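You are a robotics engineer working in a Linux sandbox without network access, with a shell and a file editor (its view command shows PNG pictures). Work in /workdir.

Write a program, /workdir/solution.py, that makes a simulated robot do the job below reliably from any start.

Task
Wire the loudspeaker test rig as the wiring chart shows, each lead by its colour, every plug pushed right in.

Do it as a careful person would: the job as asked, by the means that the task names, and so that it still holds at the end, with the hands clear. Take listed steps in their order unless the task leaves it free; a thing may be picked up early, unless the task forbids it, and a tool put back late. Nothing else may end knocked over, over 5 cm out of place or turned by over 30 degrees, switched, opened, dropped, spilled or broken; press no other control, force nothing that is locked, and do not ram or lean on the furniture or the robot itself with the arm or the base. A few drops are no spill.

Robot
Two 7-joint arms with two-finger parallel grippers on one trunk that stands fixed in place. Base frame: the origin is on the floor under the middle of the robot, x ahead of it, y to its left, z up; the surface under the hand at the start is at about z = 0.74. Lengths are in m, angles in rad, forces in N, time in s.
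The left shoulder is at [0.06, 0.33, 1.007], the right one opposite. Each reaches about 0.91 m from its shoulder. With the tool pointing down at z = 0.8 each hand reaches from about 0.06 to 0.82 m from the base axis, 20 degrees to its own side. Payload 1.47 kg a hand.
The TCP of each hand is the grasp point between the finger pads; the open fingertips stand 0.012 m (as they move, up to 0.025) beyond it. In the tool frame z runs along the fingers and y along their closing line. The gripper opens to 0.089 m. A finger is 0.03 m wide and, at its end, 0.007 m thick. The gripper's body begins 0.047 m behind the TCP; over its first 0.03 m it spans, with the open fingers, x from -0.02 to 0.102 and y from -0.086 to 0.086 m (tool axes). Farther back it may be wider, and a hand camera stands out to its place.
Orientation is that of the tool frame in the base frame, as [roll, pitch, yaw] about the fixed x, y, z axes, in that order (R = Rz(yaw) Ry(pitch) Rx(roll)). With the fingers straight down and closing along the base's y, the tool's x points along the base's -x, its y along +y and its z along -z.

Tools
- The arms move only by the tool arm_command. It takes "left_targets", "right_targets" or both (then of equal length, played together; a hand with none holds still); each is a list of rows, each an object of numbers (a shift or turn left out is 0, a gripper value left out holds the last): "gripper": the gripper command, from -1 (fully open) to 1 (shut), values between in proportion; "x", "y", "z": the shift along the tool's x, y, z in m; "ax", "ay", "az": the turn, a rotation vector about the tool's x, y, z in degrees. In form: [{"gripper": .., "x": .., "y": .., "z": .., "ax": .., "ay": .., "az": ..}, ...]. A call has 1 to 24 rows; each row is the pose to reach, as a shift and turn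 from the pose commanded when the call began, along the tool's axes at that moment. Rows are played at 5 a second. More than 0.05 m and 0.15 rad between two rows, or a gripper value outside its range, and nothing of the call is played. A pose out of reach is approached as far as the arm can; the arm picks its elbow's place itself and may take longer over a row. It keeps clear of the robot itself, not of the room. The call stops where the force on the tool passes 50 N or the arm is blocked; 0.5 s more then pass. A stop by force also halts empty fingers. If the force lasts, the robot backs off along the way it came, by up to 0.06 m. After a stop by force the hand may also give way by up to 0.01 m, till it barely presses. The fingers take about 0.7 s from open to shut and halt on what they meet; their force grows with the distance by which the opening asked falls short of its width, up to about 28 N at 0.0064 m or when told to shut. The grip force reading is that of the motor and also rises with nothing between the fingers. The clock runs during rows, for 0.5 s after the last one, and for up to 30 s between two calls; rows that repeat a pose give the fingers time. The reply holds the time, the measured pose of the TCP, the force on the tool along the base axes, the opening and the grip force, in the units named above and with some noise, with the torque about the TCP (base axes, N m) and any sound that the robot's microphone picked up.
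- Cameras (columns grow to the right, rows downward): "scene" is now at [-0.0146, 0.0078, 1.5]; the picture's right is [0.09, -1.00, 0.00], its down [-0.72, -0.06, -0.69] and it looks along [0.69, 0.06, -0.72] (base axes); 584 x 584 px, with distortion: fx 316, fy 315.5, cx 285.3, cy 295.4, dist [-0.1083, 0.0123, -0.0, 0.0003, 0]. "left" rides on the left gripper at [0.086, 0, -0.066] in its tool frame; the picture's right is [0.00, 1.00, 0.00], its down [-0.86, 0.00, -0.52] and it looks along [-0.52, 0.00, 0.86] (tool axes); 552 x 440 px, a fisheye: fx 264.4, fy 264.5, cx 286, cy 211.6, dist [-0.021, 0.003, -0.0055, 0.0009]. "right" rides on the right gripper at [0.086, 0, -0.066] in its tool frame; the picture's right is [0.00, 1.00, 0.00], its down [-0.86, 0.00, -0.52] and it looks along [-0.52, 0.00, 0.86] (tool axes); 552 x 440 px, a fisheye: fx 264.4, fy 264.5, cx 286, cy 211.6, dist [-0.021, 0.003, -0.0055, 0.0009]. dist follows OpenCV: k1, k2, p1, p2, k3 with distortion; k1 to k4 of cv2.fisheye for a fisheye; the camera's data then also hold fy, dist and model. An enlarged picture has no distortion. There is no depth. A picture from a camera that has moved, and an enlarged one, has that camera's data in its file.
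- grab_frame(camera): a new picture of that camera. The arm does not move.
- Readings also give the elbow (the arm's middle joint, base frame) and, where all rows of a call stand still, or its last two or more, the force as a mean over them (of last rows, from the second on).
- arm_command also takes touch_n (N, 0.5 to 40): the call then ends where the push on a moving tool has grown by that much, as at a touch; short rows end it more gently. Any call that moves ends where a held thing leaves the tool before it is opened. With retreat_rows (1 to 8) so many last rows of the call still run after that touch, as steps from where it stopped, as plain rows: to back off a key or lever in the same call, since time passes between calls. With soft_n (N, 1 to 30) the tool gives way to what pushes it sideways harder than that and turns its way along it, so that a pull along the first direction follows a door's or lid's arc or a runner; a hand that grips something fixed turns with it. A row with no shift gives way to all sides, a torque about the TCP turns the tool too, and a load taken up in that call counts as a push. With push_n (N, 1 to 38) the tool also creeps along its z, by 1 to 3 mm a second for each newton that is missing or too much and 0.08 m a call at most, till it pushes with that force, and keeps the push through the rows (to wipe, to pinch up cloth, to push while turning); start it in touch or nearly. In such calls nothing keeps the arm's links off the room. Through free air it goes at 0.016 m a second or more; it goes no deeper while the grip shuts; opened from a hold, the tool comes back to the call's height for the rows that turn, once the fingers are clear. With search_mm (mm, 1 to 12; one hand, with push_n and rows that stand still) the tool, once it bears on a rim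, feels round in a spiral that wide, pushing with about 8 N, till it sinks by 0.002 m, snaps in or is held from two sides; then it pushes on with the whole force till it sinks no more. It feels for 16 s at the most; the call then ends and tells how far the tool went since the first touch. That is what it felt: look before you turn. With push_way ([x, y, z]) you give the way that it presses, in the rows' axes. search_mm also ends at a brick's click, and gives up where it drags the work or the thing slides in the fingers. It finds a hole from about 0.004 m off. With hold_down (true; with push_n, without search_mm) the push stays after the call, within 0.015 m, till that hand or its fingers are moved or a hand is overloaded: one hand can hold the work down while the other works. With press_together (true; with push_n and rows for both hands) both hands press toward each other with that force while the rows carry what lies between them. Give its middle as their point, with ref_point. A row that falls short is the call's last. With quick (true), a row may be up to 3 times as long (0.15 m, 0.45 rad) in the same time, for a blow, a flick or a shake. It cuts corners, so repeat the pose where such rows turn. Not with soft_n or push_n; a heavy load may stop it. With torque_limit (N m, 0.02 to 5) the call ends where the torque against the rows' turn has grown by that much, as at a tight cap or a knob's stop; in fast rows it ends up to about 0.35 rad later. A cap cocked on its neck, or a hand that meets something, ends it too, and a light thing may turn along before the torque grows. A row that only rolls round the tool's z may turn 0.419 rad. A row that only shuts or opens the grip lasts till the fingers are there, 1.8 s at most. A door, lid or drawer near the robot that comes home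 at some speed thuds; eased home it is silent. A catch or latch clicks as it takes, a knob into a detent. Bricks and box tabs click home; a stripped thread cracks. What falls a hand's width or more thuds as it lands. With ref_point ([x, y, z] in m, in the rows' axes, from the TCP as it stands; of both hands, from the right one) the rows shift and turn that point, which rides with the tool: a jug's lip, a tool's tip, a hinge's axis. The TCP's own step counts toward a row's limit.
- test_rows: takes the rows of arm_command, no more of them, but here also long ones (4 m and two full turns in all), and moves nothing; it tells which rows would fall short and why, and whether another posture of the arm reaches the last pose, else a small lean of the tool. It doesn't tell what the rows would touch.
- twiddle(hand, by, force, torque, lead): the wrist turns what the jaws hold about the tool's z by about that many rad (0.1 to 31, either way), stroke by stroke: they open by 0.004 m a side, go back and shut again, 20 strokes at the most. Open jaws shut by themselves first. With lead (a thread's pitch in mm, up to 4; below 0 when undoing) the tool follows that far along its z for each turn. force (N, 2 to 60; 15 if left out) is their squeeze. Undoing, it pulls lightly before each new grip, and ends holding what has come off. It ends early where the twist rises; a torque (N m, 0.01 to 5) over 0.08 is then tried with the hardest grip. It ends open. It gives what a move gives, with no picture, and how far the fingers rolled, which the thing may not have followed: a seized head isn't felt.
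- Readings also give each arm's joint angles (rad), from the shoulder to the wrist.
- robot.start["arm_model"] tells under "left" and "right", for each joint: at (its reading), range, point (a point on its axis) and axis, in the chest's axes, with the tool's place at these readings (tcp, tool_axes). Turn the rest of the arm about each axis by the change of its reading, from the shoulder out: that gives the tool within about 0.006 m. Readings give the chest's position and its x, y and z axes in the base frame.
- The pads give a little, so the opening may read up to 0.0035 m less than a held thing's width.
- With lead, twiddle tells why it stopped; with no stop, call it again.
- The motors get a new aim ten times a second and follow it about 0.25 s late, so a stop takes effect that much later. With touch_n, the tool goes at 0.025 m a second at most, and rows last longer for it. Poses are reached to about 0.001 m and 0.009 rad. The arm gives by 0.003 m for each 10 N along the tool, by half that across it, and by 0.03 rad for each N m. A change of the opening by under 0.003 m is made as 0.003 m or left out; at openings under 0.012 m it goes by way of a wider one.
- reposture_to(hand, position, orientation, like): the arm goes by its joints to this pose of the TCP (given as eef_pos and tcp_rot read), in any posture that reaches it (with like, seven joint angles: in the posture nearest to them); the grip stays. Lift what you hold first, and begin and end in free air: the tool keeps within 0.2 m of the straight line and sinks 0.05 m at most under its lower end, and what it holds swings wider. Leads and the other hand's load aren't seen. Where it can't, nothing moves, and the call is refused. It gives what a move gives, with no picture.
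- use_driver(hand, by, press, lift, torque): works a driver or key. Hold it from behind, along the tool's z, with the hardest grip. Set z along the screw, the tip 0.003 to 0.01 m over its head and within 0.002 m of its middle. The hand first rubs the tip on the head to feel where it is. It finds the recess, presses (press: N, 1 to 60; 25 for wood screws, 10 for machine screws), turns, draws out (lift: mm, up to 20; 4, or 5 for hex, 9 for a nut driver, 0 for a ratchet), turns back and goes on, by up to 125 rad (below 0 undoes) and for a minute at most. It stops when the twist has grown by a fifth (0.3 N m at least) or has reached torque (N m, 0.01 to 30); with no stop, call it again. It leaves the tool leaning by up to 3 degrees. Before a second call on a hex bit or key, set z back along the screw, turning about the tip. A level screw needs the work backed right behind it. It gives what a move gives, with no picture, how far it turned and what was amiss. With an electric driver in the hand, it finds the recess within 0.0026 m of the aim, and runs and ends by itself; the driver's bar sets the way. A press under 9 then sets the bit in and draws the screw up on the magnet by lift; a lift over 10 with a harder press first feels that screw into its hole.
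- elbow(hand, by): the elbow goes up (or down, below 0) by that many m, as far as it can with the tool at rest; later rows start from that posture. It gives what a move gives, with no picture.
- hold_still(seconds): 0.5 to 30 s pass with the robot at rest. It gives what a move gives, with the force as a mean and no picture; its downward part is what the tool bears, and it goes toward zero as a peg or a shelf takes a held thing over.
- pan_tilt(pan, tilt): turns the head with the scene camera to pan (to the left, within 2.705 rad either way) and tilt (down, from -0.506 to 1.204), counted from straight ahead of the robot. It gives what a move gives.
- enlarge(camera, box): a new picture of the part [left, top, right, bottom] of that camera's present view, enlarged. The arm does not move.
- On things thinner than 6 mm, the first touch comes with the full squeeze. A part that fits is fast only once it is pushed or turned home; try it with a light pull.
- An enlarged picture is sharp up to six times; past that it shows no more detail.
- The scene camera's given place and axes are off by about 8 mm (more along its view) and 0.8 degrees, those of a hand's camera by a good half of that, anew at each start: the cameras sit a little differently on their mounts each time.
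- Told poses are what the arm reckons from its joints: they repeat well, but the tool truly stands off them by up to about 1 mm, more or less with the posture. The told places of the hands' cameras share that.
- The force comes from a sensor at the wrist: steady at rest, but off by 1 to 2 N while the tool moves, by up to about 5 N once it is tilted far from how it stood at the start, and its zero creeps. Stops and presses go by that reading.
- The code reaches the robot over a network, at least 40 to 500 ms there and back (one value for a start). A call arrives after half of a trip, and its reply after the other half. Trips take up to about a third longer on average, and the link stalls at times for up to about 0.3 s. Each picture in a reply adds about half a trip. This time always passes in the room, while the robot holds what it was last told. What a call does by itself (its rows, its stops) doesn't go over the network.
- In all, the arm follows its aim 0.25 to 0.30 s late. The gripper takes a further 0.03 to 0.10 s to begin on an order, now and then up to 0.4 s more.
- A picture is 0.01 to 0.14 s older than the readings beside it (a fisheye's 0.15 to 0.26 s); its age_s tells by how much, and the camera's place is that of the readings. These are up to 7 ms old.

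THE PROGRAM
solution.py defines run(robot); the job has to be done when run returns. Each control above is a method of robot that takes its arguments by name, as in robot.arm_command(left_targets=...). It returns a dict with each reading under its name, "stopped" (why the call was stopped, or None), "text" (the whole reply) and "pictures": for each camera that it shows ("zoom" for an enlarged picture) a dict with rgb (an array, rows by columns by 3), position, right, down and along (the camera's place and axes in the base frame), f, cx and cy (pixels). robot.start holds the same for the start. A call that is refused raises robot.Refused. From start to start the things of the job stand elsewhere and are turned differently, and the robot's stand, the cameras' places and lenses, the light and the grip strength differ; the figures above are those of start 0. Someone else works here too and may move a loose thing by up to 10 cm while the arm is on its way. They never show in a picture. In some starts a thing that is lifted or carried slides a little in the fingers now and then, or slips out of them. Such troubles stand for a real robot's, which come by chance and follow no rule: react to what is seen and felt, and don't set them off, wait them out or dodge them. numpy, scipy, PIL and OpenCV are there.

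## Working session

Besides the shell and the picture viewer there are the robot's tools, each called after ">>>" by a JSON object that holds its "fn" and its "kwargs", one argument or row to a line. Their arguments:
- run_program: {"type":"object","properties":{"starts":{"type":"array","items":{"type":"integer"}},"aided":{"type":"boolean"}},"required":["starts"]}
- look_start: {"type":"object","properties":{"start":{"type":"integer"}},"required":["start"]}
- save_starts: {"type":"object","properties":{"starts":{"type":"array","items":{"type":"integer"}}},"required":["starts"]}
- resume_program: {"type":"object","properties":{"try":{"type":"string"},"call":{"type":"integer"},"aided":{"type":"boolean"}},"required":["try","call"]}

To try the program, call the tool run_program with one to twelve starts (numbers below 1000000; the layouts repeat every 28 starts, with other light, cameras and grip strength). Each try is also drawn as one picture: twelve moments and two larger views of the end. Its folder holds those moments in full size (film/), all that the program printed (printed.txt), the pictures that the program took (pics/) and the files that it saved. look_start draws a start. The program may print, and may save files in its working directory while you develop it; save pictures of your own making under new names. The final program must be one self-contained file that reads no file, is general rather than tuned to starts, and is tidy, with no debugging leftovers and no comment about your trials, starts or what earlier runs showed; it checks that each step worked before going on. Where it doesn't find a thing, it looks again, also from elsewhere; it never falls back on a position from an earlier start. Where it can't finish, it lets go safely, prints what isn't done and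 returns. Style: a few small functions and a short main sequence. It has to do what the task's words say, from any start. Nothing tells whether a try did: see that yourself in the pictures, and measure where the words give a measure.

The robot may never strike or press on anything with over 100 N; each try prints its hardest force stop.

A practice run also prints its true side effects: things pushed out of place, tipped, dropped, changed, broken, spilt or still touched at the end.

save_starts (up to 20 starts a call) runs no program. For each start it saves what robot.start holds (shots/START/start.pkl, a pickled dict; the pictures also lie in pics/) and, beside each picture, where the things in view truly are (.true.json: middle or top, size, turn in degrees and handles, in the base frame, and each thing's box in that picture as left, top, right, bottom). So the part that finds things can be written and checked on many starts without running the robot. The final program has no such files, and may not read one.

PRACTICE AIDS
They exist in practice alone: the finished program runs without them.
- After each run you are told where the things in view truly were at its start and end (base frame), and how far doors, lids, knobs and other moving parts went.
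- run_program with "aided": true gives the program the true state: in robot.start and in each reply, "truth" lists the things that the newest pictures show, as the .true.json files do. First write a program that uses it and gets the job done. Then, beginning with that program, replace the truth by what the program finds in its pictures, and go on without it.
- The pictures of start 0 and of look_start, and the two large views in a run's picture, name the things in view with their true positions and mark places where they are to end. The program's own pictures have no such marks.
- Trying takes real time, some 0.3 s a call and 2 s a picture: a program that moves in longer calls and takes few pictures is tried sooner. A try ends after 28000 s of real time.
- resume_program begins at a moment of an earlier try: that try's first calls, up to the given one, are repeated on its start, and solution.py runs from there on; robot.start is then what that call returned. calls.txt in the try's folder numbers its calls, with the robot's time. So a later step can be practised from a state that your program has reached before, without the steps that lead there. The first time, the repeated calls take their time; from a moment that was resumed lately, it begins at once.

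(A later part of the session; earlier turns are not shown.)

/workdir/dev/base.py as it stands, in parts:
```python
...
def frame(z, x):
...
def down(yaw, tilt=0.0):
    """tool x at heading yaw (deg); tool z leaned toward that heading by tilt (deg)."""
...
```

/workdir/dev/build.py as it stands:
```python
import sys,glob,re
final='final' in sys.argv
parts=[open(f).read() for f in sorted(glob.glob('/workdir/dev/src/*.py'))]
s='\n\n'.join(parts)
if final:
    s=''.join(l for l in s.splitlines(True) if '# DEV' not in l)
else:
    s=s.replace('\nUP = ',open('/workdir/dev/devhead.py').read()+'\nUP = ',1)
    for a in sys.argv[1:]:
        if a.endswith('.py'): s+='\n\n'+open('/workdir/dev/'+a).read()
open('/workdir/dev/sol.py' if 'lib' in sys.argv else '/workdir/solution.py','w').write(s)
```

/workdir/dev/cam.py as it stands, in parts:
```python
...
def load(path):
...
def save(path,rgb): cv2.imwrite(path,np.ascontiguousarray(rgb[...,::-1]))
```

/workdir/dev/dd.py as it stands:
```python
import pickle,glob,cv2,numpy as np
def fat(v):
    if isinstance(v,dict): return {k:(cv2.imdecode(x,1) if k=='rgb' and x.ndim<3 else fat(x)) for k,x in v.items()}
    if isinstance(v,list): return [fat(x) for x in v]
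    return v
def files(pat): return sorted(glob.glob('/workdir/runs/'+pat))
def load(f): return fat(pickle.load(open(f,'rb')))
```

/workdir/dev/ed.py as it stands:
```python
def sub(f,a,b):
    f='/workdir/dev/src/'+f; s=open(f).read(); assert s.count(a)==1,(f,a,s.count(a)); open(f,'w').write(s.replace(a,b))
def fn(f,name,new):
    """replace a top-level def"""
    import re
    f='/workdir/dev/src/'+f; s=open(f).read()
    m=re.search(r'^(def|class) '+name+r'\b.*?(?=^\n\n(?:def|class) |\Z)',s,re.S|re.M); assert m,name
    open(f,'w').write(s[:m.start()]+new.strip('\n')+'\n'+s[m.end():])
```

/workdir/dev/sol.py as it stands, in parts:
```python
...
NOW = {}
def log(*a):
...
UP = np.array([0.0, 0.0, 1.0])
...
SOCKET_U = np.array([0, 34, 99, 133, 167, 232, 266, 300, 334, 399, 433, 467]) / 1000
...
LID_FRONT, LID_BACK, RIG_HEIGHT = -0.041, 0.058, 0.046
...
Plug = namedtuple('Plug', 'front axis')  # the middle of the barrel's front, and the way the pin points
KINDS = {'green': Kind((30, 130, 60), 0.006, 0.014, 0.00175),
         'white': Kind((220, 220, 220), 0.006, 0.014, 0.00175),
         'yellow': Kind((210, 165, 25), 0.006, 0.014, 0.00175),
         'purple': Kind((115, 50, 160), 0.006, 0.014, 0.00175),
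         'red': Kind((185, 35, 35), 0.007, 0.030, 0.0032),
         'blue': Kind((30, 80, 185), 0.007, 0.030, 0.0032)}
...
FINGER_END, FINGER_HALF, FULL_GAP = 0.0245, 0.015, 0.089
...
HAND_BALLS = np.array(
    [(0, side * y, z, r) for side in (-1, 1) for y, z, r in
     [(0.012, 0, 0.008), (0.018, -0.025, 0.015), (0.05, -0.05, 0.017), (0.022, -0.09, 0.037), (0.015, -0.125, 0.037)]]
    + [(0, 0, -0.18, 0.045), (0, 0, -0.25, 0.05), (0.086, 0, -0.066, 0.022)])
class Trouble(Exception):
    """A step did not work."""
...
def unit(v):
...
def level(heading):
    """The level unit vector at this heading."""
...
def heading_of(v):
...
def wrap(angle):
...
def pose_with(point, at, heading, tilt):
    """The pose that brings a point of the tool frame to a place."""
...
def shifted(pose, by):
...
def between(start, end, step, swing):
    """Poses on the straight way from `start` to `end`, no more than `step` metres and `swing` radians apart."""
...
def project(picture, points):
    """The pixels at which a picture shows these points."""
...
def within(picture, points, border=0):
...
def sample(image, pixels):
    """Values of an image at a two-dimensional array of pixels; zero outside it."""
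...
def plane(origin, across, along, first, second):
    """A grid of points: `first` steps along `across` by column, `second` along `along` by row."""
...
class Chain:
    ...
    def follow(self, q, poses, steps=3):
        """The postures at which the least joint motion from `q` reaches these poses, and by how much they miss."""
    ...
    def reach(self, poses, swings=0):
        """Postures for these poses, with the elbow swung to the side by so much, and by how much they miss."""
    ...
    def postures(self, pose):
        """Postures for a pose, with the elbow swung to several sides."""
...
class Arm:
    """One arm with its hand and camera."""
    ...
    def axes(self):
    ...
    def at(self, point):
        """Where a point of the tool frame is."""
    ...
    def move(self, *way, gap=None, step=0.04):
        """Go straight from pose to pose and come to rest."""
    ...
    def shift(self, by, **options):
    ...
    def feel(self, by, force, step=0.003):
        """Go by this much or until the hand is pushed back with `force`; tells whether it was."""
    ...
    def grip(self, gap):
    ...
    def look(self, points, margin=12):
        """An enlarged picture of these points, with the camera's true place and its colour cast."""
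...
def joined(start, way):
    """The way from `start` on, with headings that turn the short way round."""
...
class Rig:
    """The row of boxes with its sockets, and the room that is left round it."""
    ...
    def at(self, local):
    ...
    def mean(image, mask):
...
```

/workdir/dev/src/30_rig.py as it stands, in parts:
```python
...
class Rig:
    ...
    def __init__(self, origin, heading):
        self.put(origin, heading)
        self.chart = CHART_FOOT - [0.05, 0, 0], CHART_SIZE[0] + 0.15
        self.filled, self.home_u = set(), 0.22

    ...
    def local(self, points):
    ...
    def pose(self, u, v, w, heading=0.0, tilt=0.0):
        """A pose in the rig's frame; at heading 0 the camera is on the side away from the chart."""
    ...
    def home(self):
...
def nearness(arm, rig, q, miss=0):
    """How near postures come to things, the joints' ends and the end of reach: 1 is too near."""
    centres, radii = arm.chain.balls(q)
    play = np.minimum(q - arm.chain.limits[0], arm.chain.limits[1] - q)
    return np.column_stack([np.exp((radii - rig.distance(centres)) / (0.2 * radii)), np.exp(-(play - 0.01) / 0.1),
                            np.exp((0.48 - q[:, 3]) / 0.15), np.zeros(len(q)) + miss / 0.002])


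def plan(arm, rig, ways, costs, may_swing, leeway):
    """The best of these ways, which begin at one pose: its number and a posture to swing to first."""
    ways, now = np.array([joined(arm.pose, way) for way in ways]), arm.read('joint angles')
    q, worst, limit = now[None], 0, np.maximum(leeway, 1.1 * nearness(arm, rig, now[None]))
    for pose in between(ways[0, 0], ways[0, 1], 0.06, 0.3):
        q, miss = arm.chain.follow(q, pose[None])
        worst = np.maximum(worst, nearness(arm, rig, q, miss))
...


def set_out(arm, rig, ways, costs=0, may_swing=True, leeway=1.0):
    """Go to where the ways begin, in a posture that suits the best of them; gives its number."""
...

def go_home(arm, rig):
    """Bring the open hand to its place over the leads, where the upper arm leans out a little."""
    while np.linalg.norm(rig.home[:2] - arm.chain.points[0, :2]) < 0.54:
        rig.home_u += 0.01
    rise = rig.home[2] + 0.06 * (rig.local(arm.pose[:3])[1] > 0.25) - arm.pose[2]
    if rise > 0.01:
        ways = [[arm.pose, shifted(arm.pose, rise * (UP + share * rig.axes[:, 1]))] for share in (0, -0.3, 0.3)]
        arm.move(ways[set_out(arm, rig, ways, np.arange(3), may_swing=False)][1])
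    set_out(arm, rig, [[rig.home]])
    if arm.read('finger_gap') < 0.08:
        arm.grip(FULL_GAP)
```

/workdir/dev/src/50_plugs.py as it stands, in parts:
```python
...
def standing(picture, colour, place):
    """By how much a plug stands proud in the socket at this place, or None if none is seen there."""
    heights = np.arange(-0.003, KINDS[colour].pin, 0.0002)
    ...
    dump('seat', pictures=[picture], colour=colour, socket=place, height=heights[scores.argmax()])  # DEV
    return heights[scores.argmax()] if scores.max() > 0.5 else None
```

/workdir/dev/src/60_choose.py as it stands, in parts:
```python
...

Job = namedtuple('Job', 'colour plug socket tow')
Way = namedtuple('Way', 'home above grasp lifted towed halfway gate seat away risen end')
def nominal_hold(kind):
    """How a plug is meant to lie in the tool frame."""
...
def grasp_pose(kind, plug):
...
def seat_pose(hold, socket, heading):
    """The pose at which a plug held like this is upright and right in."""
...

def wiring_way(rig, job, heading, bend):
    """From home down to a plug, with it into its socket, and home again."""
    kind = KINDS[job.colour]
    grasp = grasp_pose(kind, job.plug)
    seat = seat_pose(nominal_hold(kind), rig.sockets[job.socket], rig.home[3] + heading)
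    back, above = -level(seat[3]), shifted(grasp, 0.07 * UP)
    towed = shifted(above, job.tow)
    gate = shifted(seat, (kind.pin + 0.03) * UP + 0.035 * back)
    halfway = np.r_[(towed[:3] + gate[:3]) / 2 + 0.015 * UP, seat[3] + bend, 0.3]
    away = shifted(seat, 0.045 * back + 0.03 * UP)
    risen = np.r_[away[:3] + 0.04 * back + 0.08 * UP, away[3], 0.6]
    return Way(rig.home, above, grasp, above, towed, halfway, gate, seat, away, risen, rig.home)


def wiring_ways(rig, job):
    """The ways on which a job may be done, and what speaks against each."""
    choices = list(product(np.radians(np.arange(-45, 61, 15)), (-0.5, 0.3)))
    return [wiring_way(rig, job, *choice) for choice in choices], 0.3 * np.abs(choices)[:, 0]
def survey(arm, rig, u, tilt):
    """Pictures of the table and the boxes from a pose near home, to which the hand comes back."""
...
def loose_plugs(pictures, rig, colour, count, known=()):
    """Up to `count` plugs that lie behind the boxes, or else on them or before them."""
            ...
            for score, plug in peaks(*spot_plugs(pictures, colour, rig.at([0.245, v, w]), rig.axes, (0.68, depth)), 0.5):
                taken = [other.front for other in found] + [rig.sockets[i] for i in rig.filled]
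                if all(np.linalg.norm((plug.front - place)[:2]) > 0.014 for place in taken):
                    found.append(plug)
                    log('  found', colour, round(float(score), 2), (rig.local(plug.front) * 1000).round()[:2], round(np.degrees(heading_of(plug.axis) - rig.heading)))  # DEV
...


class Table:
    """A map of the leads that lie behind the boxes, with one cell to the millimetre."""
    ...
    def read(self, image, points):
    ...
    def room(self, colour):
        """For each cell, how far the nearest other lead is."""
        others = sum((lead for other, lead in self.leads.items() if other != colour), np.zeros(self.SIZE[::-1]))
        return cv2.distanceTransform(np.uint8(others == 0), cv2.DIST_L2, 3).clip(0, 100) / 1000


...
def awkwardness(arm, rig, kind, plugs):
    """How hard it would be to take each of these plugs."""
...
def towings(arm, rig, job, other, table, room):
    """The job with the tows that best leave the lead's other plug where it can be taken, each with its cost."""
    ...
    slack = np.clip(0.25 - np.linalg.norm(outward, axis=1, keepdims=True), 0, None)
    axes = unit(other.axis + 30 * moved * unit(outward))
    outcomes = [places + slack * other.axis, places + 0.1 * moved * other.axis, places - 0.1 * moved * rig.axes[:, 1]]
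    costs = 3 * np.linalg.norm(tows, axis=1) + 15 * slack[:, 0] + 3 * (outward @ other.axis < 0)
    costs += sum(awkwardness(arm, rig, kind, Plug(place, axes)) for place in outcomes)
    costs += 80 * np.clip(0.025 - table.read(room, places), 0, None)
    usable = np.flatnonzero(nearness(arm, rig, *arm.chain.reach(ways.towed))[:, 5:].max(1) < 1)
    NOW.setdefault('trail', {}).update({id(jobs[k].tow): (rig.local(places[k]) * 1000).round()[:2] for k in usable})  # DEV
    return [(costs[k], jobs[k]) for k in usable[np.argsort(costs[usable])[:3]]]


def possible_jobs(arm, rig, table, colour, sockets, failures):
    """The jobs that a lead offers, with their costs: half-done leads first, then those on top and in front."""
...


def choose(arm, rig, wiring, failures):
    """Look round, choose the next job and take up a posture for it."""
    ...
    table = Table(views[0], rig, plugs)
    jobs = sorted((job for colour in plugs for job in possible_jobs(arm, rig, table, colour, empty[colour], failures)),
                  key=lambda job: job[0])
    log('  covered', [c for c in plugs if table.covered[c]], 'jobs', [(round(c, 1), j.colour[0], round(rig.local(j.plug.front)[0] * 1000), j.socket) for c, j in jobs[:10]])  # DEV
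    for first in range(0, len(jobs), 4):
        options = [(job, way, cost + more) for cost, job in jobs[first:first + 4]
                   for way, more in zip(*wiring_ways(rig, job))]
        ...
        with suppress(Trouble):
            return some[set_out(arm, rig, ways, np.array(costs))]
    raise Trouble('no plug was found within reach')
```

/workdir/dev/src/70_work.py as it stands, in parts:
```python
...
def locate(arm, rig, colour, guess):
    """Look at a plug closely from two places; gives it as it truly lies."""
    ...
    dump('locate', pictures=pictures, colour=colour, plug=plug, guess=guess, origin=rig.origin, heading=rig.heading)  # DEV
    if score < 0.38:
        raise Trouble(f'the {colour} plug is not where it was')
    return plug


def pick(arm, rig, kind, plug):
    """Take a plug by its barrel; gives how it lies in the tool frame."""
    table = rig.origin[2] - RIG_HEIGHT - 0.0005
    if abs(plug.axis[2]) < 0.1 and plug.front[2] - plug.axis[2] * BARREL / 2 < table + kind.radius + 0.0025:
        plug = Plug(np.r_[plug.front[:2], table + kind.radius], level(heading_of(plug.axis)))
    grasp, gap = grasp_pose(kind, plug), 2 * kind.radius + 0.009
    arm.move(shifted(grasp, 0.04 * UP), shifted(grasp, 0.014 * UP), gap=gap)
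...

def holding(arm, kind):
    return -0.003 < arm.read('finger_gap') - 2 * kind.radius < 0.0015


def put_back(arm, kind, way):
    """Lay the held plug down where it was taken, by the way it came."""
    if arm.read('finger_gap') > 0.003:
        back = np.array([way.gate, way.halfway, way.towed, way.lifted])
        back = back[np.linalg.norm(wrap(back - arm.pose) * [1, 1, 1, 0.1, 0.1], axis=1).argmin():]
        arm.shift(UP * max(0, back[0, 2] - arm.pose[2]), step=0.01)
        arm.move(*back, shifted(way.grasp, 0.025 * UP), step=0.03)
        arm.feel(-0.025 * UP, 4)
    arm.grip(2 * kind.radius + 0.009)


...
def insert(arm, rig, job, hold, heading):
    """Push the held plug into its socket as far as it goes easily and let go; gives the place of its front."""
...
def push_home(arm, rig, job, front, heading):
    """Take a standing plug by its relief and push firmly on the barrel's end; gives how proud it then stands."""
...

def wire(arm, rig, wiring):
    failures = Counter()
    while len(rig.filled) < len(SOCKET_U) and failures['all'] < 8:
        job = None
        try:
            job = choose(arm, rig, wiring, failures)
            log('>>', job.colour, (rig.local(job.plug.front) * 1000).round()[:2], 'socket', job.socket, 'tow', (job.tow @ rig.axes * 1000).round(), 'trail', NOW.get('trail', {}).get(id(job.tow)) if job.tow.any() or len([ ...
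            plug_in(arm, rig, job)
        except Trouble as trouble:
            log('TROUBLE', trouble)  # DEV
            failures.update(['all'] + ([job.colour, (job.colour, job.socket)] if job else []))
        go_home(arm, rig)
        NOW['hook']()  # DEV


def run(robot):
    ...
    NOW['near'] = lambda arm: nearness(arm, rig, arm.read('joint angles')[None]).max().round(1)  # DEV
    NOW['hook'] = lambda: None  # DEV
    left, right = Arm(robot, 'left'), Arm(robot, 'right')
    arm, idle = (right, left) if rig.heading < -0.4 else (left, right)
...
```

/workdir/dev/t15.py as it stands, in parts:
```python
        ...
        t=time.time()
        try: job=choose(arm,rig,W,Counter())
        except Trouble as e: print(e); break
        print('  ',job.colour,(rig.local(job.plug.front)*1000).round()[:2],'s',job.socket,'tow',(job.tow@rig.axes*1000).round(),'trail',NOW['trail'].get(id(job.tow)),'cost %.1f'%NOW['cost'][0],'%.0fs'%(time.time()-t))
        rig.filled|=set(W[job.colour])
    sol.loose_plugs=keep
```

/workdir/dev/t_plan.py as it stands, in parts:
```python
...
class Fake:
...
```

```bash
cd /workdir/dev; python3 - <<'E'
from ed import *
sub('30_rig.py',"self.filled, self.home_u = set(), 0.22","self.filled, self.mistaken, self.home_u = set(), [], 0.22")
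sub('30_rig.py','''    q, worst, limit = now[None], 0, np.maximum(leeway, 1.1 * nearness(arm, rig, now[None]))
''','''    q, worst, limit = now[None], 0, np.maximum(leeway, 1.1 * nearness(arm, rig, now[None]))
''')
sub('30_rig.py','''np.exp((0.48 - q[:, 3]) / 0.15), np.zeros(len(q)) + miss / 0.002])''','''np.exp((0.55 - q[:, 3]) / 0.2), np.zeros(len(q)) + miss / 0.001])''')
fn('30_rig.py','go_home','''
def go_home(arm, rig):
    """Bring the open hand to its place over the leads, where the upper arm leans out a little."""
    while np.linalg.norm(rig.home[:2] - arm.chain.points[0, :2]) < 0.54:
        rig.home_u += 0.01
    inward = (rig.home - arm.pose)[:3] * [1, 1, 0]
    rise = rig.home[2] + 0.06 * (rig.local(arm.pose[:3])[1] > 0.25) - arm.pose[2]
    for leeway in 1, 2, 5:
        with suppress(Trouble):
            if rise > 0.01:
                ways = [[arm.pose, shifted(arm.pose, rise * UP + share * inward)] for share in (0, 0.25, 0.5, 1)]
                arm.move(ways[set_out(arm, rig, ways, np.arange(4), False, leeway)][1])
                rise = 0
            set_out(arm, rig, [[rig.home]], leeway=leeway)
            if arm.read('finger_gap') < 0.08:
                arm.grip(FULL_GAP)
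            return
    raise Trouble(f'the {arm.side} arm has no clear way back')
''')
sub('60_choose.py',"Job = namedtuple('Job', 'colour plug socket tow')","Job = namedtuple('Job', 'colour plug socket facing aside tow')")
fn('60_choose.py','wiring_way','''
def wiring_way(rig, job, heading, bend):
    """From home down to a plug, with it into its socket, and home again."""
    kind = KINDS[job.colour]
    grasp = grasp_pose(kind, job.plug)
    seat = seat_pose(nominal_hold(kind), rig.sockets[job.socket], rig.home[3] + job.facing + heading)
    back, above = -level(seat[3]), shifted(grasp, 0.07 * UP)
    towed = shifted(above, job.tow)
    gate = shifted(seat, (kind.pin + 0.03) * UP + 0.035 * back)
    halfway = np.r_[0.43 * (towed[:3] + gate[:3]) + 0.14 * rig.home[:3] - 0.008 * UP, seat[3] + bend, 0.3]
    away = shifted(seat, 0.045 * back + 0.03 * UP)
    risen = np.r_[away[:3] + 0.04 * back + 0.08 * UP, away[3], 0.6]
    if job.facing:  # the hand has to cross the row of plugs
        halfway[:3], gate = seat[:3] + 0.12 * UP - 0.05 * back, shifted(seat, 0.1 * UP + 0.01 * back)
        risen[2] = rig.home[2]
    return Way(rig.home, above, grasp, above, towed, halfway, gate, seat, away, risen, rig.home)
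''')
sub('60_choose.py','''taken = [other.front for other in found] + [rig.sockets[i] for i in rig.filled]
''','''taken = [other.front for other in found] + [rig.sockets[i] for i in rig.filled]
                taken += [place for seen_as, place in rig.mistaken if seen_as == colour]
''')
sub('60_choose.py','''        """For each cell, how far the nearest other lead is."""
        others = sum((lead for other, lead in self.leads.items() if other != colour), np.zeros(self.SIZE[::-1]))
''','''        """For each cell, how far the nearest other lead or the end of the free table is."""
        others = np.ones(self.SIZE[::-1])
        others[10:250, 15:610] = 0
        others += sum(lead for other, lead in self.leads.items() if other != colour)
''')
sub('60_choose.py','''    axes = unit(other.axis + 30 * moved * unit(outward))
    outcomes = [places + slack * other.axis, places + 0.1 * moved * other.axis, places - 0.1 * moved * rig.axes[:, 1]]
    costs = 3 * np.linalg.norm(tows, axis=1) + 15 * slack[:, 0] + 3 * (outward @ other.axis < 0)
    costs += sum(awkwardness(arm, rig, kind, Plug(place, axes)) for place in outcomes)
''','''    outcomes = [places + slack * other.axis, places + 0.1 * moved * other.axis + 0.01 * unit(outward),
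                places - 0.1 * moved * rig.axes[:, 1]]
    costs = 3 * np.linalg.norm(tows, axis=1) + 15 * slack[:, 0] + 3 * (outward @ other.axis < 0)
    costs += sum(awkwardness(arm, rig, kind, Plug(place, unit(outward))) for place in outcomes)
''')
fn('60_choose.py','possible_jobs','''
def finger_room(table, room, plug, shifts):
    """How much room the fingers would have beside a plug if it lay shifted by each of these."""
    beside = np.array([along * plug.axis + aside * np.cross(UP, plug.axis)
                       for along, aside in product((-0.008, -0.02, -0.032), (-0.013, 0.013))])
    return np.array([table.read(room, plug.front + beside + shift).min() for shift in shifts])


def possible_jobs(arm, rig, table, colour, sockets, failed):
    """The jobs that a lead offers, with their costs: half-done leads first, then those on top and in front."""
    plugs, room = sorted(table.plugs[colour], key=lambda plug: rig.local(plug.front)[0]), table.room(colour)
    facings = (0,) if rig.local(arm.chain.points[0])[1] > 0 else (0, np.pi)
    shifts = np.array(list(product((0, -0.02, 0.02, -0.04, 0.04), (0, -0.02, 0.02, -0.04, 0.04), (0,))))
    for (k, plug), (n, socket), facing in product(enumerate(plugs), enumerate(sockets), facings):
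        rooms = finger_room(table, room, plug, shifts)
        aside = shifts[1:][(rooms.clip(max=0.02) - 0.1 * np.linalg.norm(shifts, axis=1))[1:].argmax()]
        job = Job(colour, plug, socket, facing, aside, np.zeros(3))
        cost = 10 * len(sockets) + 30 * np.mean([rig.local(p.front)[1] for p in plugs]) + 8 * table.covered[colour]
        cost += 500 * max(0, 0.007 - rooms[0]) + 0.5 * facing
        cost += sum(3 + 2 * (other.socket == socket) for other in failed if other.colour == colour)
        if len(plugs) < 2:
            yield cost + 10 * (len(sockets) - 1), job
        else:  # a lead whose ends change sides loops down over the sockets beside it
            yield from ((cost + 4 * (k != n) + more, job)
                        for more, job in towings(arm, rig, job, plugs[1 - k], table, room))
''')
sub('60_choose.py','def choose(arm, rig, wiring, failures):','def choose(arm, rig, wiring, failed):')
sub('60_choose.py','empty[colour], failures)),','empty[colour], failed)),')
sub('60_choose.py','''    for first in range(0, len(jobs), 4):
''','''    for leeway, first in product((1, 1.5), range(0, len(jobs), 4)):
''')
sub('60_choose.py','''set_out(arm, rig, ways, np.array(costs))]''','''set_out(arm, rig, ways, np.array(costs), leeway=leeway)]''')
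sub('60_choose.py',"j.socket) for c, j in jobs[:10]","j.socket, 'R' * bool(j.facing)) for c, j in jobs[:10]")

# work
sub('70_work.py','''    if score < 0.38:
        raise Trouble(f'the {colour} plug is not where it was')
    return plug
''','''    if score < 0.38:
        rig.mistaken.append((colour, guess.front))
        raise Trouble(f'the {colour} plug is not where it seemed to be')
    sight = plug.front - np.mean([picture['position'] for picture in pictures], 0)
    for ground in rig.origin[2] - RIG_HEIGHT, rig.origin[2]:
        height = plug.front[2] - ground - KINDS[colour].radius
        if abs(height) < 0.0035:  # it rests there
            axis = plug.axis if abs(plug.axis[2]) > 0.1 else level(heading_of(plug.axis))
            plug = Plug(plug.front - height * sight / sight[2], axis)
    return plug
''')
fn('70_work.py','pick','''
def straddle(arm, kind, grasp):
    """Lower the fingers on both sides of a plug, spreading them against what is in the way; tells if they got down."""
    gap = 2 * kind.radius + 0.009
    arm.move(shifted(grasp, 0.03 * UP), shifted(grasp, 0.012 * UP), gap=gap)
    for tries in range(3):
        if tries:
            arm.grip(gap + 0.016)
            arm.shift(0.008 * UP)
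            arm.grip(gap - 0.002)
        touched = arm.feel((grasp[2] - 0.003 - arm.pose[2]) * UP, 4)
        log('  down', touched, 'high', round((arm.pose[2] - grasp[2]) * 1000, 1), arm.read('force'))  # DEV
        if arm.pose[2] < grasp[2] + 0.0015:
            return True
    return False


def pick(arm, job):
    """Take the job's plug by its barrel; gives how it lies in the tool frame."""
    kind, plug = KINDS[job.colour], job.plug
    if not straddle(arm, kind, grasp_pose(kind, plug)):
        pull_clear(arm, job)
        raise Trouble(f'something lay in the way beside the {job.colour} plug')
    arm.grip(0)
    log('  gripped', arm.read('finger_gap'), arm.read('finger_force'), arm.read('force'))  # DEV
    if not holding(arm, kind):
        raise Trouble(f'the fingers did not close on the {job.colour} plug')
    return Plug((plug.front - arm.pose[:3]) @ arm.axes * [1, 0, 1], unit(plug.axis @ arm.axes * [1, 0, 1]))


def pull_clear(arm, job):
    """Take a hemmed-in plug by its front end and lay it where there is more room."""
    kind = KINDS[job.colour]
    arm.shift(0.02 * UP)
    straddle(arm, kind, shifted(grasp_pose(kind, job.plug), 0.018 * job.plug.axis))
    arm.grip(0)
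    log('  pull clear', arm.read('finger_gap'), job.aside)  # DEV
    arm.move(shifted(arm.pose, 0.02 * UP), shifted(arm.pose, 0.02 * UP + job.aside), step=0.015)
    arm.feel(-0.022 * UP, 4)
    arm.grip(2 * kind.radius + 0.009)
''')
sub('70_work.py','''    if arm.read('finger_gap') > 0.003:
        back = np.array([way.gate, way.halfway, way.towed, way.lifted])
        back = back[np.linalg.norm(wrap(back - arm.pose) * [1, 1, 1, 0.1, 0.1], axis=1).argmin():]
        arm.shift(UP * max(0, back[0, 2] - arm.pose[2]), step=0.01)
        arm.move(*back, shifted(way.grasp, 0.025 * UP), step=0.03)
        arm.feel(-0.025 * UP, 4)
''','''    if 0.003 < arm.read('finger_gap') < 0.017 and np.linalg.norm((arm.pose - way.grasp)[:3]) > 0.01:
        back = np.array([way.gate, way.halfway, way.towed, way.lifted])
        back = back[np.linalg.norm(wrap(back - arm.pose) * [1, 1, 1, 0.1, 0.1], axis=1).argmin():]
        with suppress(Trouble):
            arm.shift(UP * max(0, back[0, 2] - arm.pose[2]), step=0.01)
            arm.move(*back, shifted(way.grasp, 0.025 * UP), step=0.03)
        arm.feel((way.grasp[2] - arm.pose[2]) * UP, 4)
''')
fn('70_work.py','plug_in','''
def make_fast(arm, rig, job, front, way):
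    """Push a plug home until it both feels and looks right in; tells whether it does, or None if it is gone."""
    place = np.r_[front[:2], rig.origin[2]]
    for _ in range(3):
        felt = push_home(arm, rig, job, front, way.seat[3])
        arm.move(way.away, step=0.02)
        if felt is None:
            return None
        seen = standing(arm.look([place, place + 0.05 * UP], 16), job.colour, place)
        log('  truth', [round(t['centre'][2] * 1000 - (798 if KINDS[job.colour].pin < 0.02 else 790), 1) for t in NOW['truth'] or [] if t['name'].startswith(job.colour + ' plug') and np.linalg.norm((t['centre'] - front)[:2]) < 0.015])  # DEV
        if felt < 0 and seen < 0.0015:
            return True
        front = place + max(felt, seen) * UP
    return False


def plug_in(arm, rig, job):
    """Take the job's plug to its socket and push it home."""
    kind, job = KINDS[job.colour], job._replace(plug=locate(arm, rig, job.colour, job.plug))
    ways, costs = wiring_ways(rig, job)
    way = ways[set_out(arm, rig, [way[1:] for way in ways], costs, may_swing=False, leeway=1.7)]
    log('  way heading', round(np.degrees(way.seat[3] - rig.home[3])), 'bend', round(way.halfway[3] - way.seat[3], 1))  # DEV
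    try:
        hold = pick(arm, job)
        arm.move(way.lifted, way.towed, way.halfway, way.gate, step=0.03)
        front = insert(arm, rig, job, hold, way.seat[3])
    except Trouble as trouble:
        log('NOTE', trouble, arm.read('finger_gap'))  # DEV
        front = rig.sockets[job.socket] + kind.pin / 2 * UP
        if arm.read('finger_gap') > 0.003 or np.linalg.norm(arm.pose[:3] - front) > 0.05:
            put_back(arm, kind, way)
            raise
        arm.grip(0.021)
    fast = make_fast(arm, rig, job, front, way)
    if fast is not None:
        rig.filled[job.socket] = fast
    arm.move(way.risen, way.end)
    if not fast:
        raise Trouble(f'the {job.colour} plug is not right in its socket')
''')
fn('70_work.py','wire','''
def wire(arm, rig, wiring):
    """Plug in one plug after the other, until all are in or too much has gone wrong."""
    failed = []
    while len(rig.filled) < len(SOCKET_U) and len(failed) < 10:
        job = choose(arm, rig, wiring, failed)
        log('>>', job.colour, (rig.local(job.plug.front) * 1000).round()[:2], 'socket', job.socket, 'REV' * bool(job.facing), 'tow', (job.tow @ rig.axes * 1000).round(), 'trail', NOW.get('trail', {}).get(id(job.tow)) if job.tow.any() or len([s for s in wiring[job.colour] if s not in rig.filled]) > 1 else '')  # DEV
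        try:
            plug_in(arm, rig, job)
        except Trouble as trouble:
            log('TROUBLE', trouble)  # DEV
            failed.append(job)
        go_home(arm, rig)
''')
sub('70_work.py','''    NOW['hook'] = lambda: None  # DEV
''','')
sub('70_work.py','''    wire(arm, rig, wiring)
    log('END', sorted(rig.filled))  # DEV
''','''    try:
        wire(arm, rig, wiring)
    except Trouble as trouble:
        log('TROUBLE', trouble)  # DEV
    log('END', sorted(k for k in rig.filled if rig.filled[k]))  # DEV
''')
sub('30_rig.py',"self.filled, self.mistaken, self.home_u = set(), [], 0.22","self.filled, self.mistaken, self.home_u = {}, [], 0.22")
sub('50_plugs.py',"""By how much a plug stands proud in the socket at this place, or None if none is seen there.""","""By how much the plug in the socket at this place stands proud.""")
sub('50_plugs.py',"return heights[scores.argmax()] if scores.max() > 0.5 else None","return heights[scores.argmax()]")
E
sed -i "s/choose(arm,rig,W,Counter())/choose(arm,rig,W,[])/; s/rig.filled|=set(W\[job.colour\])/rig.filled.update(dict.fromkeys(W[job.colour],True))/; s/'s',job.socket,/'s',job.socket,'R'*bool(job.facing),/" t15.py
python3 build.py lib; python3 t15.py 010_start0 018_start5 018_start11 018_start12 018_start20
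```

```text
== 010_start0
   green [ 61. 111.] s 1  tow [-80.  80. 140.] trail [279. 124.] cost 25.0 10s
   white [ 45. 149.] s 0  tow [-120.   80.    0.] trail [241. 132.] cost 25.5 6s
   yellow [ 21. 207.] s 3  tow [-80.  40.  80.] trail [309. 211.] cost 29.1 5s
   red [ 43. 179.] s 8 R tow [-40.  40.   0.] trail [403. 180.] cost 28.7 4s
   blue [ 97. 245.] s 7 R tow [-120.    0.   80.] trail [341. 211.] cost 30.7 3s
no plug was found within reach
== 018_start5
   white [-25. 130.] s 0  tow [-78.  24.  80.] trail [237. 138.] cost 25.5 7s
   green [105. 109.] s 1  tow [-120.  140.   80.] trail [276. 130.] cost 24.9 4s
   yellow [433. 207.] s 9  tow [0. 0. 0.] trail [169. 150.] cost 27.0 3s
   red [ 81. 177.] s 8  tow [ -0. 140. 140.] trail [386. 207.] cost 27.0 2s
   blue [ 43. 239.] s 7  tow [-40.   0.   0.] trail [405. 237.] cost 27.7 2s
   purple [ 21. 267.] s 4  tow [0. 0. 0.] trail [343. 211.] cost 28.5 1s
== 018_start11
   white [-15. 108.] s 0  tow [-78.  64.  80.] trail [239. 136.] cost 25.1 7s
   green [ 63. 107.] s 1  tow [-80. 140. 140.] trail [272. 137.] cost 24.4 4s
   yellow [ 21. 207.] s 3  tow [-80.  40.  80.] trail [309. 211.] cost 27.1 3s
   red [ 45. 177.] s 8  tow [ -0. 140. 140.] trail [351. 208.] cost 27.0 2s
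   blue [ 75. 237.] s 7  tow [-40.   0.   0.] trail [430. 230.] cost 27.6 2s
   purple [ 21. 267.] s 4  tow [0. 0. 0.] trail [344. 210.] cost 28.3 1s
== 018_start12
   white [ 25. 121.] s 0  tow [-80.  80. 140.] trail [237. 138.] cost 25.5 7s
   green [105. 113.] s 1  tow [-80. 140. 140.] trail [273. 135.] cost 24.9 3s
   yellow [ 21. 207.] s 3  tow [-80.   0.  80.] trail [312. 206.] cost 27.1 3s
   red [ 97. 165.] s 8  tow [  0. 140. 140.] trail [407. 206.] cost 26.8 2s
   blue [-21. 255.] s 7  tow [0. 0. 0.] trail [381. 241.] cost 27.8 2s
   purple [141. 252.] s 4  tow [0. 0. 0.] trail [359. 197.] cost 28.8 1s
== 018_start20
   white [ 13. 123.] s 0  tow [-120.   40.   80.] trail [242. 131.] cost 25.8 7s
   red [ 45. 175.] s 8  tow [0. 0. 0.] trail [447. 173.] cost 26.4 3s
   yellow [ 21. 207.] s 3  tow [0. 0. 0.] trail [350. 169.] cost 26.5 3s
   blue [ 45. 237.] s 7  tow [0. 0. 0.] trail [438. 226.] cost 27.4 2s
   purple [ 35. 271.] s 4  tow [0. 0. 0.] trail [346. 209.] cost 28.7 2s
   green [511. 136.] s 1  tow [-39. 132. 200.] trail [249. 143.] cost 31.6 1s
```

```bash
cd /workdir/dev; cat > t17.py <<'E'
from t_plan import *
from t4 import load,files,cast_of
import sol,sys
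NOW['near']=lambda a:0; sol.log=lambda *a:None
def why(arm,rig,job):
    ways,costs=wiring_ways(rig,job); names=Way._fields; out=[]
    for w in ways:
        W=joined(arm.pose,w); best=None
        for q in arm.chain.postures(W[1]):
            q=q[None]; worst=(0,0,0)
            for leg in range(1,len(W)-1):
                for p in between(W[leg],W[leg+1],.06,.3):
                    q,m=arm.chain.follow(q,p[None]); n=nearness(arm,rig,q,m)[0]
                    if n.max()>worst[0] and worst[0]<1.5: worst=(n.max(),names[leg],n.argmax())
            if best is None or worst[0]<best[0]: best=worst
        out.append('%d:%.1f %s/%d'%(round(np.degrees(w.seat[3]-rig.home[3])),*best))
    print(job.colour,job.socket,' | '.join(out))
if __name__=='__main__':
    d=load(files('010_start0/d*home.pkl')[0]); rig=Rig(d['origin'],d['heading']); rig.chart=np.array([0.0,0.30,-0.046]),0.45
    arm=Arm(Fake(0),'right'); go_home(arm,rig); print(rig.home_u, len(HAND_BALLS))
    rig.filled=dict.fromkeys([0,1,2,3,5,7,8,9,10,11],True)
    for f in 0,np.pi:
        why(arm,rig,Job('purple',Plug(rig.at([-.041,.267,-.04]),-rig.axes[:,0]),4,f,0,np.zeros(3)))
        why(arm,rig,Job('purple',Plug(rig.at([.371,.267,-.04]),rig.axes[:,0]),6,f,0,np.zeros(3)))
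E
python3 t17.py; python3 - <<'E'
from t4 import *
import cam
d=load(files('010_start0/d*home.pkl')[0]); rig=Rig(d['origin'],d['heading'])
g=plane(rig.at([0,0,-.04]),*rig.axes.T[:2],np.arange(-.12,.59,.001),np.arange(.36,-.11,-.001))
im=np.zeros(g.shape,np.uint8)
for p in d['pictures'][:3]:
    m=within(p,g,2); im[m]=sample(p['rgb'],project(p,g))[m]
cam.save('../view/a.png',im)
E
```

```text
0.22 13
purple 4 -45:19.1 halfway/26 | -45:1.7 halfway/26 | -30:20.2 halfway/26 | -30:12.0 halfway/26 | -15:3.8 halfway/26 | -15:5.8 halfway/26 | 0:3.0 halfway/26 | 0:3.2 gate/26 | 15:6.0 halfway/26 | 15:3.6 gate/26 | 30:0.4 gate/25 | 30:0.3 away/25 | 45:5.7 seat/10 | 45:5.7 seat/10 | 60:44.4 seat/10 | 60:44.4 seat/10
purple 6 -45:8.6 above/26 | -45:8.6 above/26 | -30:8.6 above/26 | -30:8.6 above/26 | -15:8.6 above/26 | -15:8.6 above/26 | 0:8.6 above/26 | 0:8.6 above/26 | 15:8.6 above/26 | 15:8.6 above/26 | 30:8.6 above/26 | 30:8.6 above/26 | 45:8.6 above/26 | 45:8.6 above/26 | 60:8.6 above/26 | 60:8.6 above/26
purple 4 135:5.7 seat/5 | 135:1.6 seat/26 | 150:2.7 gate/26 | 150:1.5 gate/26 | 165:3.3 halfway/26 | 165:2.2 gate/26 | 180:1.7 seat/26 | 180:0.9 risen/26 | 195:0.7 end/24 | 195:0.5 end/24 | 210:0.5 seat/19 | 210:0.5 end/24 | 225:0.7 seat/12 | 225:0.7 seat/12 | 240:4.4 seat/11 | 240:4.4 seat/11
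purple 6 135:8.6 above/26 | 135:8.6 above/26 | 150:8.6 above/26 | 150:8.6 above/26 | 165:8.6 above/26 | 165:8.6 above/26 | 180:8.6 above/26 | 180:8.6 above/26 | 195:8.6 above/26 | 195:8.6 above/26 | 210:8.6 above/26 | 210:8.6 above/26 | 225:8.6 above/26 | 225:8.6 above/26 | 240:8.6 above/26 | 240:8.6 above/26
```

View /workdir/view/a.png

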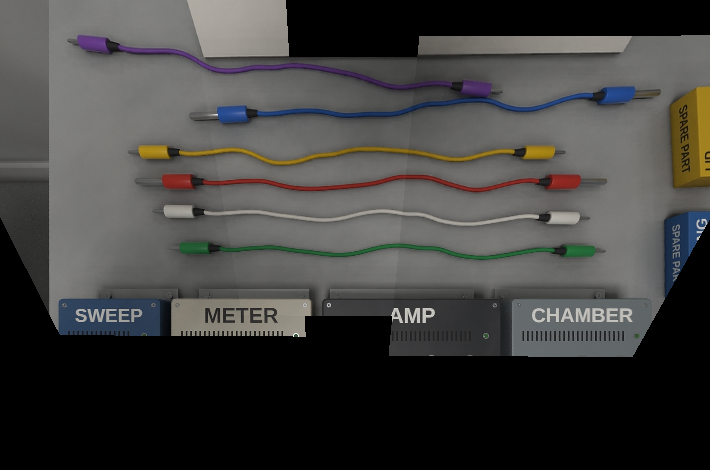

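```bash
cd /workdir/dev; python3 - <<'E'
from ed import *
sub('60_choose.py','''    usable = np.flatnonzero(nearness(arm, rig, *arm.chain.reach(ways.towed))[:, 5:].max(1) < 1)
    NOW.setdefault('trail', {}).update({id(jobs[k].tow): (rig.local(places[k]) * 1000).round()[:2] for k in usable})  # DEV
    return [(costs[k], jobs[k]) for k in usable[np.argsort(costs[usable])[:3]]]
''','''    costs += 20 * (nearness(arm, rig, *arm.chain.reach(ways.towed))[:, 5:].max(1) > 1)
    NOW.setdefault('trail', {}).update({id(jobs[k].tow): (rig.local(places[k]) * 1000).round()[:2] for k in range(len(jobs))})  # DEV
    return [(costs[k], jobs[k]) for k in np.argsort(costs)[:3]]
''')
fn('60_choose.py','choose','''
def list_jobs(arm, rig, wiring, failed):
    """Look round and list what can be done next, with the costs, the best first."""
    empty = {colour: [socket for socket in sockets if socket not in rig.filled] for colour, sockets in wiring.items()}
    plugs, views = {colour: [] for colour, sockets in empty.items() if sockets}, []
    for u, tilt in (0, 0), (0.16, 0.4), (0.34, 0.4):
        if any(len(found) < len(empty[colour]) for colour, found in plugs.items()):
            views.append(survey(arm, rig, u, tilt))
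            plugs = {colour: loose_plugs(views[-1], rig, colour, len(empty[colour]), found)
                     for colour, found in plugs.items()}
    table = Table(views[0], rig, plugs)
    jobs = [job for colour in plugs for job in possible_jobs(arm, rig, table, colour, empty[colour], failed)]
    log('  covered', [c for c in plugs if table.covered[c]], 'jobs', [(round(float(c), 1), j.colour[0], round(rig.local(j.plug.front)[0] * 1000), j.socket, 'R' * bool(j.facing)) for c, j in sorted(jobs, key=lambda job: job[0])[:10]])  # DEV
    if not jobs:
        raise Trouble('no loose plug was found')
    return sorted(jobs, key=lambda job: job[0])


def choose(arm, rig, jobs):
    """The best job for which the arm has a way, or None; the arm takes up a posture for it."""
    for leeway, first in product((1, 1.5), range(0, len(jobs), 4)):
        options = [(job, way, cost + more) for cost, job in jobs[first:first + 4]
                   for way, more in zip(*wiring_ways(rig, job))]
        some, ways, costs = zip(*options)
        with suppress(Trouble):
            return some[set_out(arm, rig, ways, np.array(costs), leeway=leeway)]
    return None
''')
sub('70_work.py','''def holding(arm, kind):''','''def rake(arm, rig, plug):
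    """Draw a plug that cannot be taken where it lies toward the shoulder, with the fingertips."""
    middle = np.r_[(plug.front - 0.02 * plug.axis)[:2], rig.origin[2] - RIG_HEIGHT]
    ways = []
    for turned, tilt in product((0, -0.5, 0.5), (0.5, 0.25)):
        out = level(heading_of(middle - arm.chain.points[0]) + turned)
        beyond = middle + (0.025 + 0.03 * abs(out @ plug.axis)) * out + 0.004 * UP
        start = pose_with([-FINGER_HALF, 0, FINGER_END], beyond, heading_of(out), tilt)
        ways.append([rig.home, shifted(start, 0.05 * UP), start, shifted(beyond_stroke := start, -0.1 * out)])
    _, above, start, end = ways[set_out(arm, rig, ways, 0.3 * np.arange(len(ways)))]
    arm.move(above, gap=0.012)
    arm.feel(-0.058 * UP, 4)
    stopped = arm.feel((end - start)[:3] + 0.001 * UP, 10, 0.005)
    log('  raked', stopped, arm.read('force'))  # DEV
    arm.shift(0.03 * UP)


def holding(arm, kind):'''.replace('beyond_stroke := ',''))
fn('70_work.py','wire','''
def wire(arm, rig, wiring):
    """Plug in one plug after the other, until all are in or too much has gone wrong."""
    failed = []
    while len(rig.filled) < len(SOCKET_U) and len(failed) < 10:
        jobs = list_jobs(arm, rig, wiring, failed)
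        job = choose(arm, rig, jobs)
        try:
            if job is None:
                job = jobs[0][1]
                rake(arm, rig, job.plug)
                raise Trouble(f'the {job.colour} plug lay out of reach')
            log('>>', job.colour, (rig.local(job.plug.front) * 1000).round()[:2], 'socket', job.socket, 'REV' * bool(job.facing), 'tow', (job.tow @ rig.axes * 1000).round(), 'trail', NOW.get('trail', {}).get(id(job.tow)) if job.tow.any() or len([s for s in wiring[job.colour] if s not in rig.filled]) > 1 else '')  # DEV
            plug_in(arm, rig, job)
        except Trouble as trouble:
            log('TROUBLE', trouble)  # DEV
            failed.append(job)
        go_home(arm, rig)
''')
E
sed -i "s/job=choose(arm,rig,W,\[\])/job=choose(arm,rig,list_jobs(arm,rig,W,[]))/; s/^        print('  ',job.colour/        if job is None: print('none'); break\n        print('  ',job.colour/" t15.py
python3 build.py lib; python3 build.py; python3 t15.py 010_start0
```

```text
== 010_start0
   green [ 61. 111.] s 1  tow [-80.  80. 140.] trail [279. 124.] cost 25.0 10s
   white [ 45. 149.] s 0  tow [-120.   80.    0.] trail [241. 132.] cost 25.5 6s
   yellow [ 21. 207.] s 3  tow [-80.  40.  80.] trail [309. 211.] cost 29.1 5s
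   red [ 43. 179.] s 8 R tow [-40.  40.   0.] trail [403. 180.] cost 28.7 4s
   blue [ 97. 245.] s 7 R tow [-120.    0.   80.] trail [341. 211.] cost 30.7 3s
none
```

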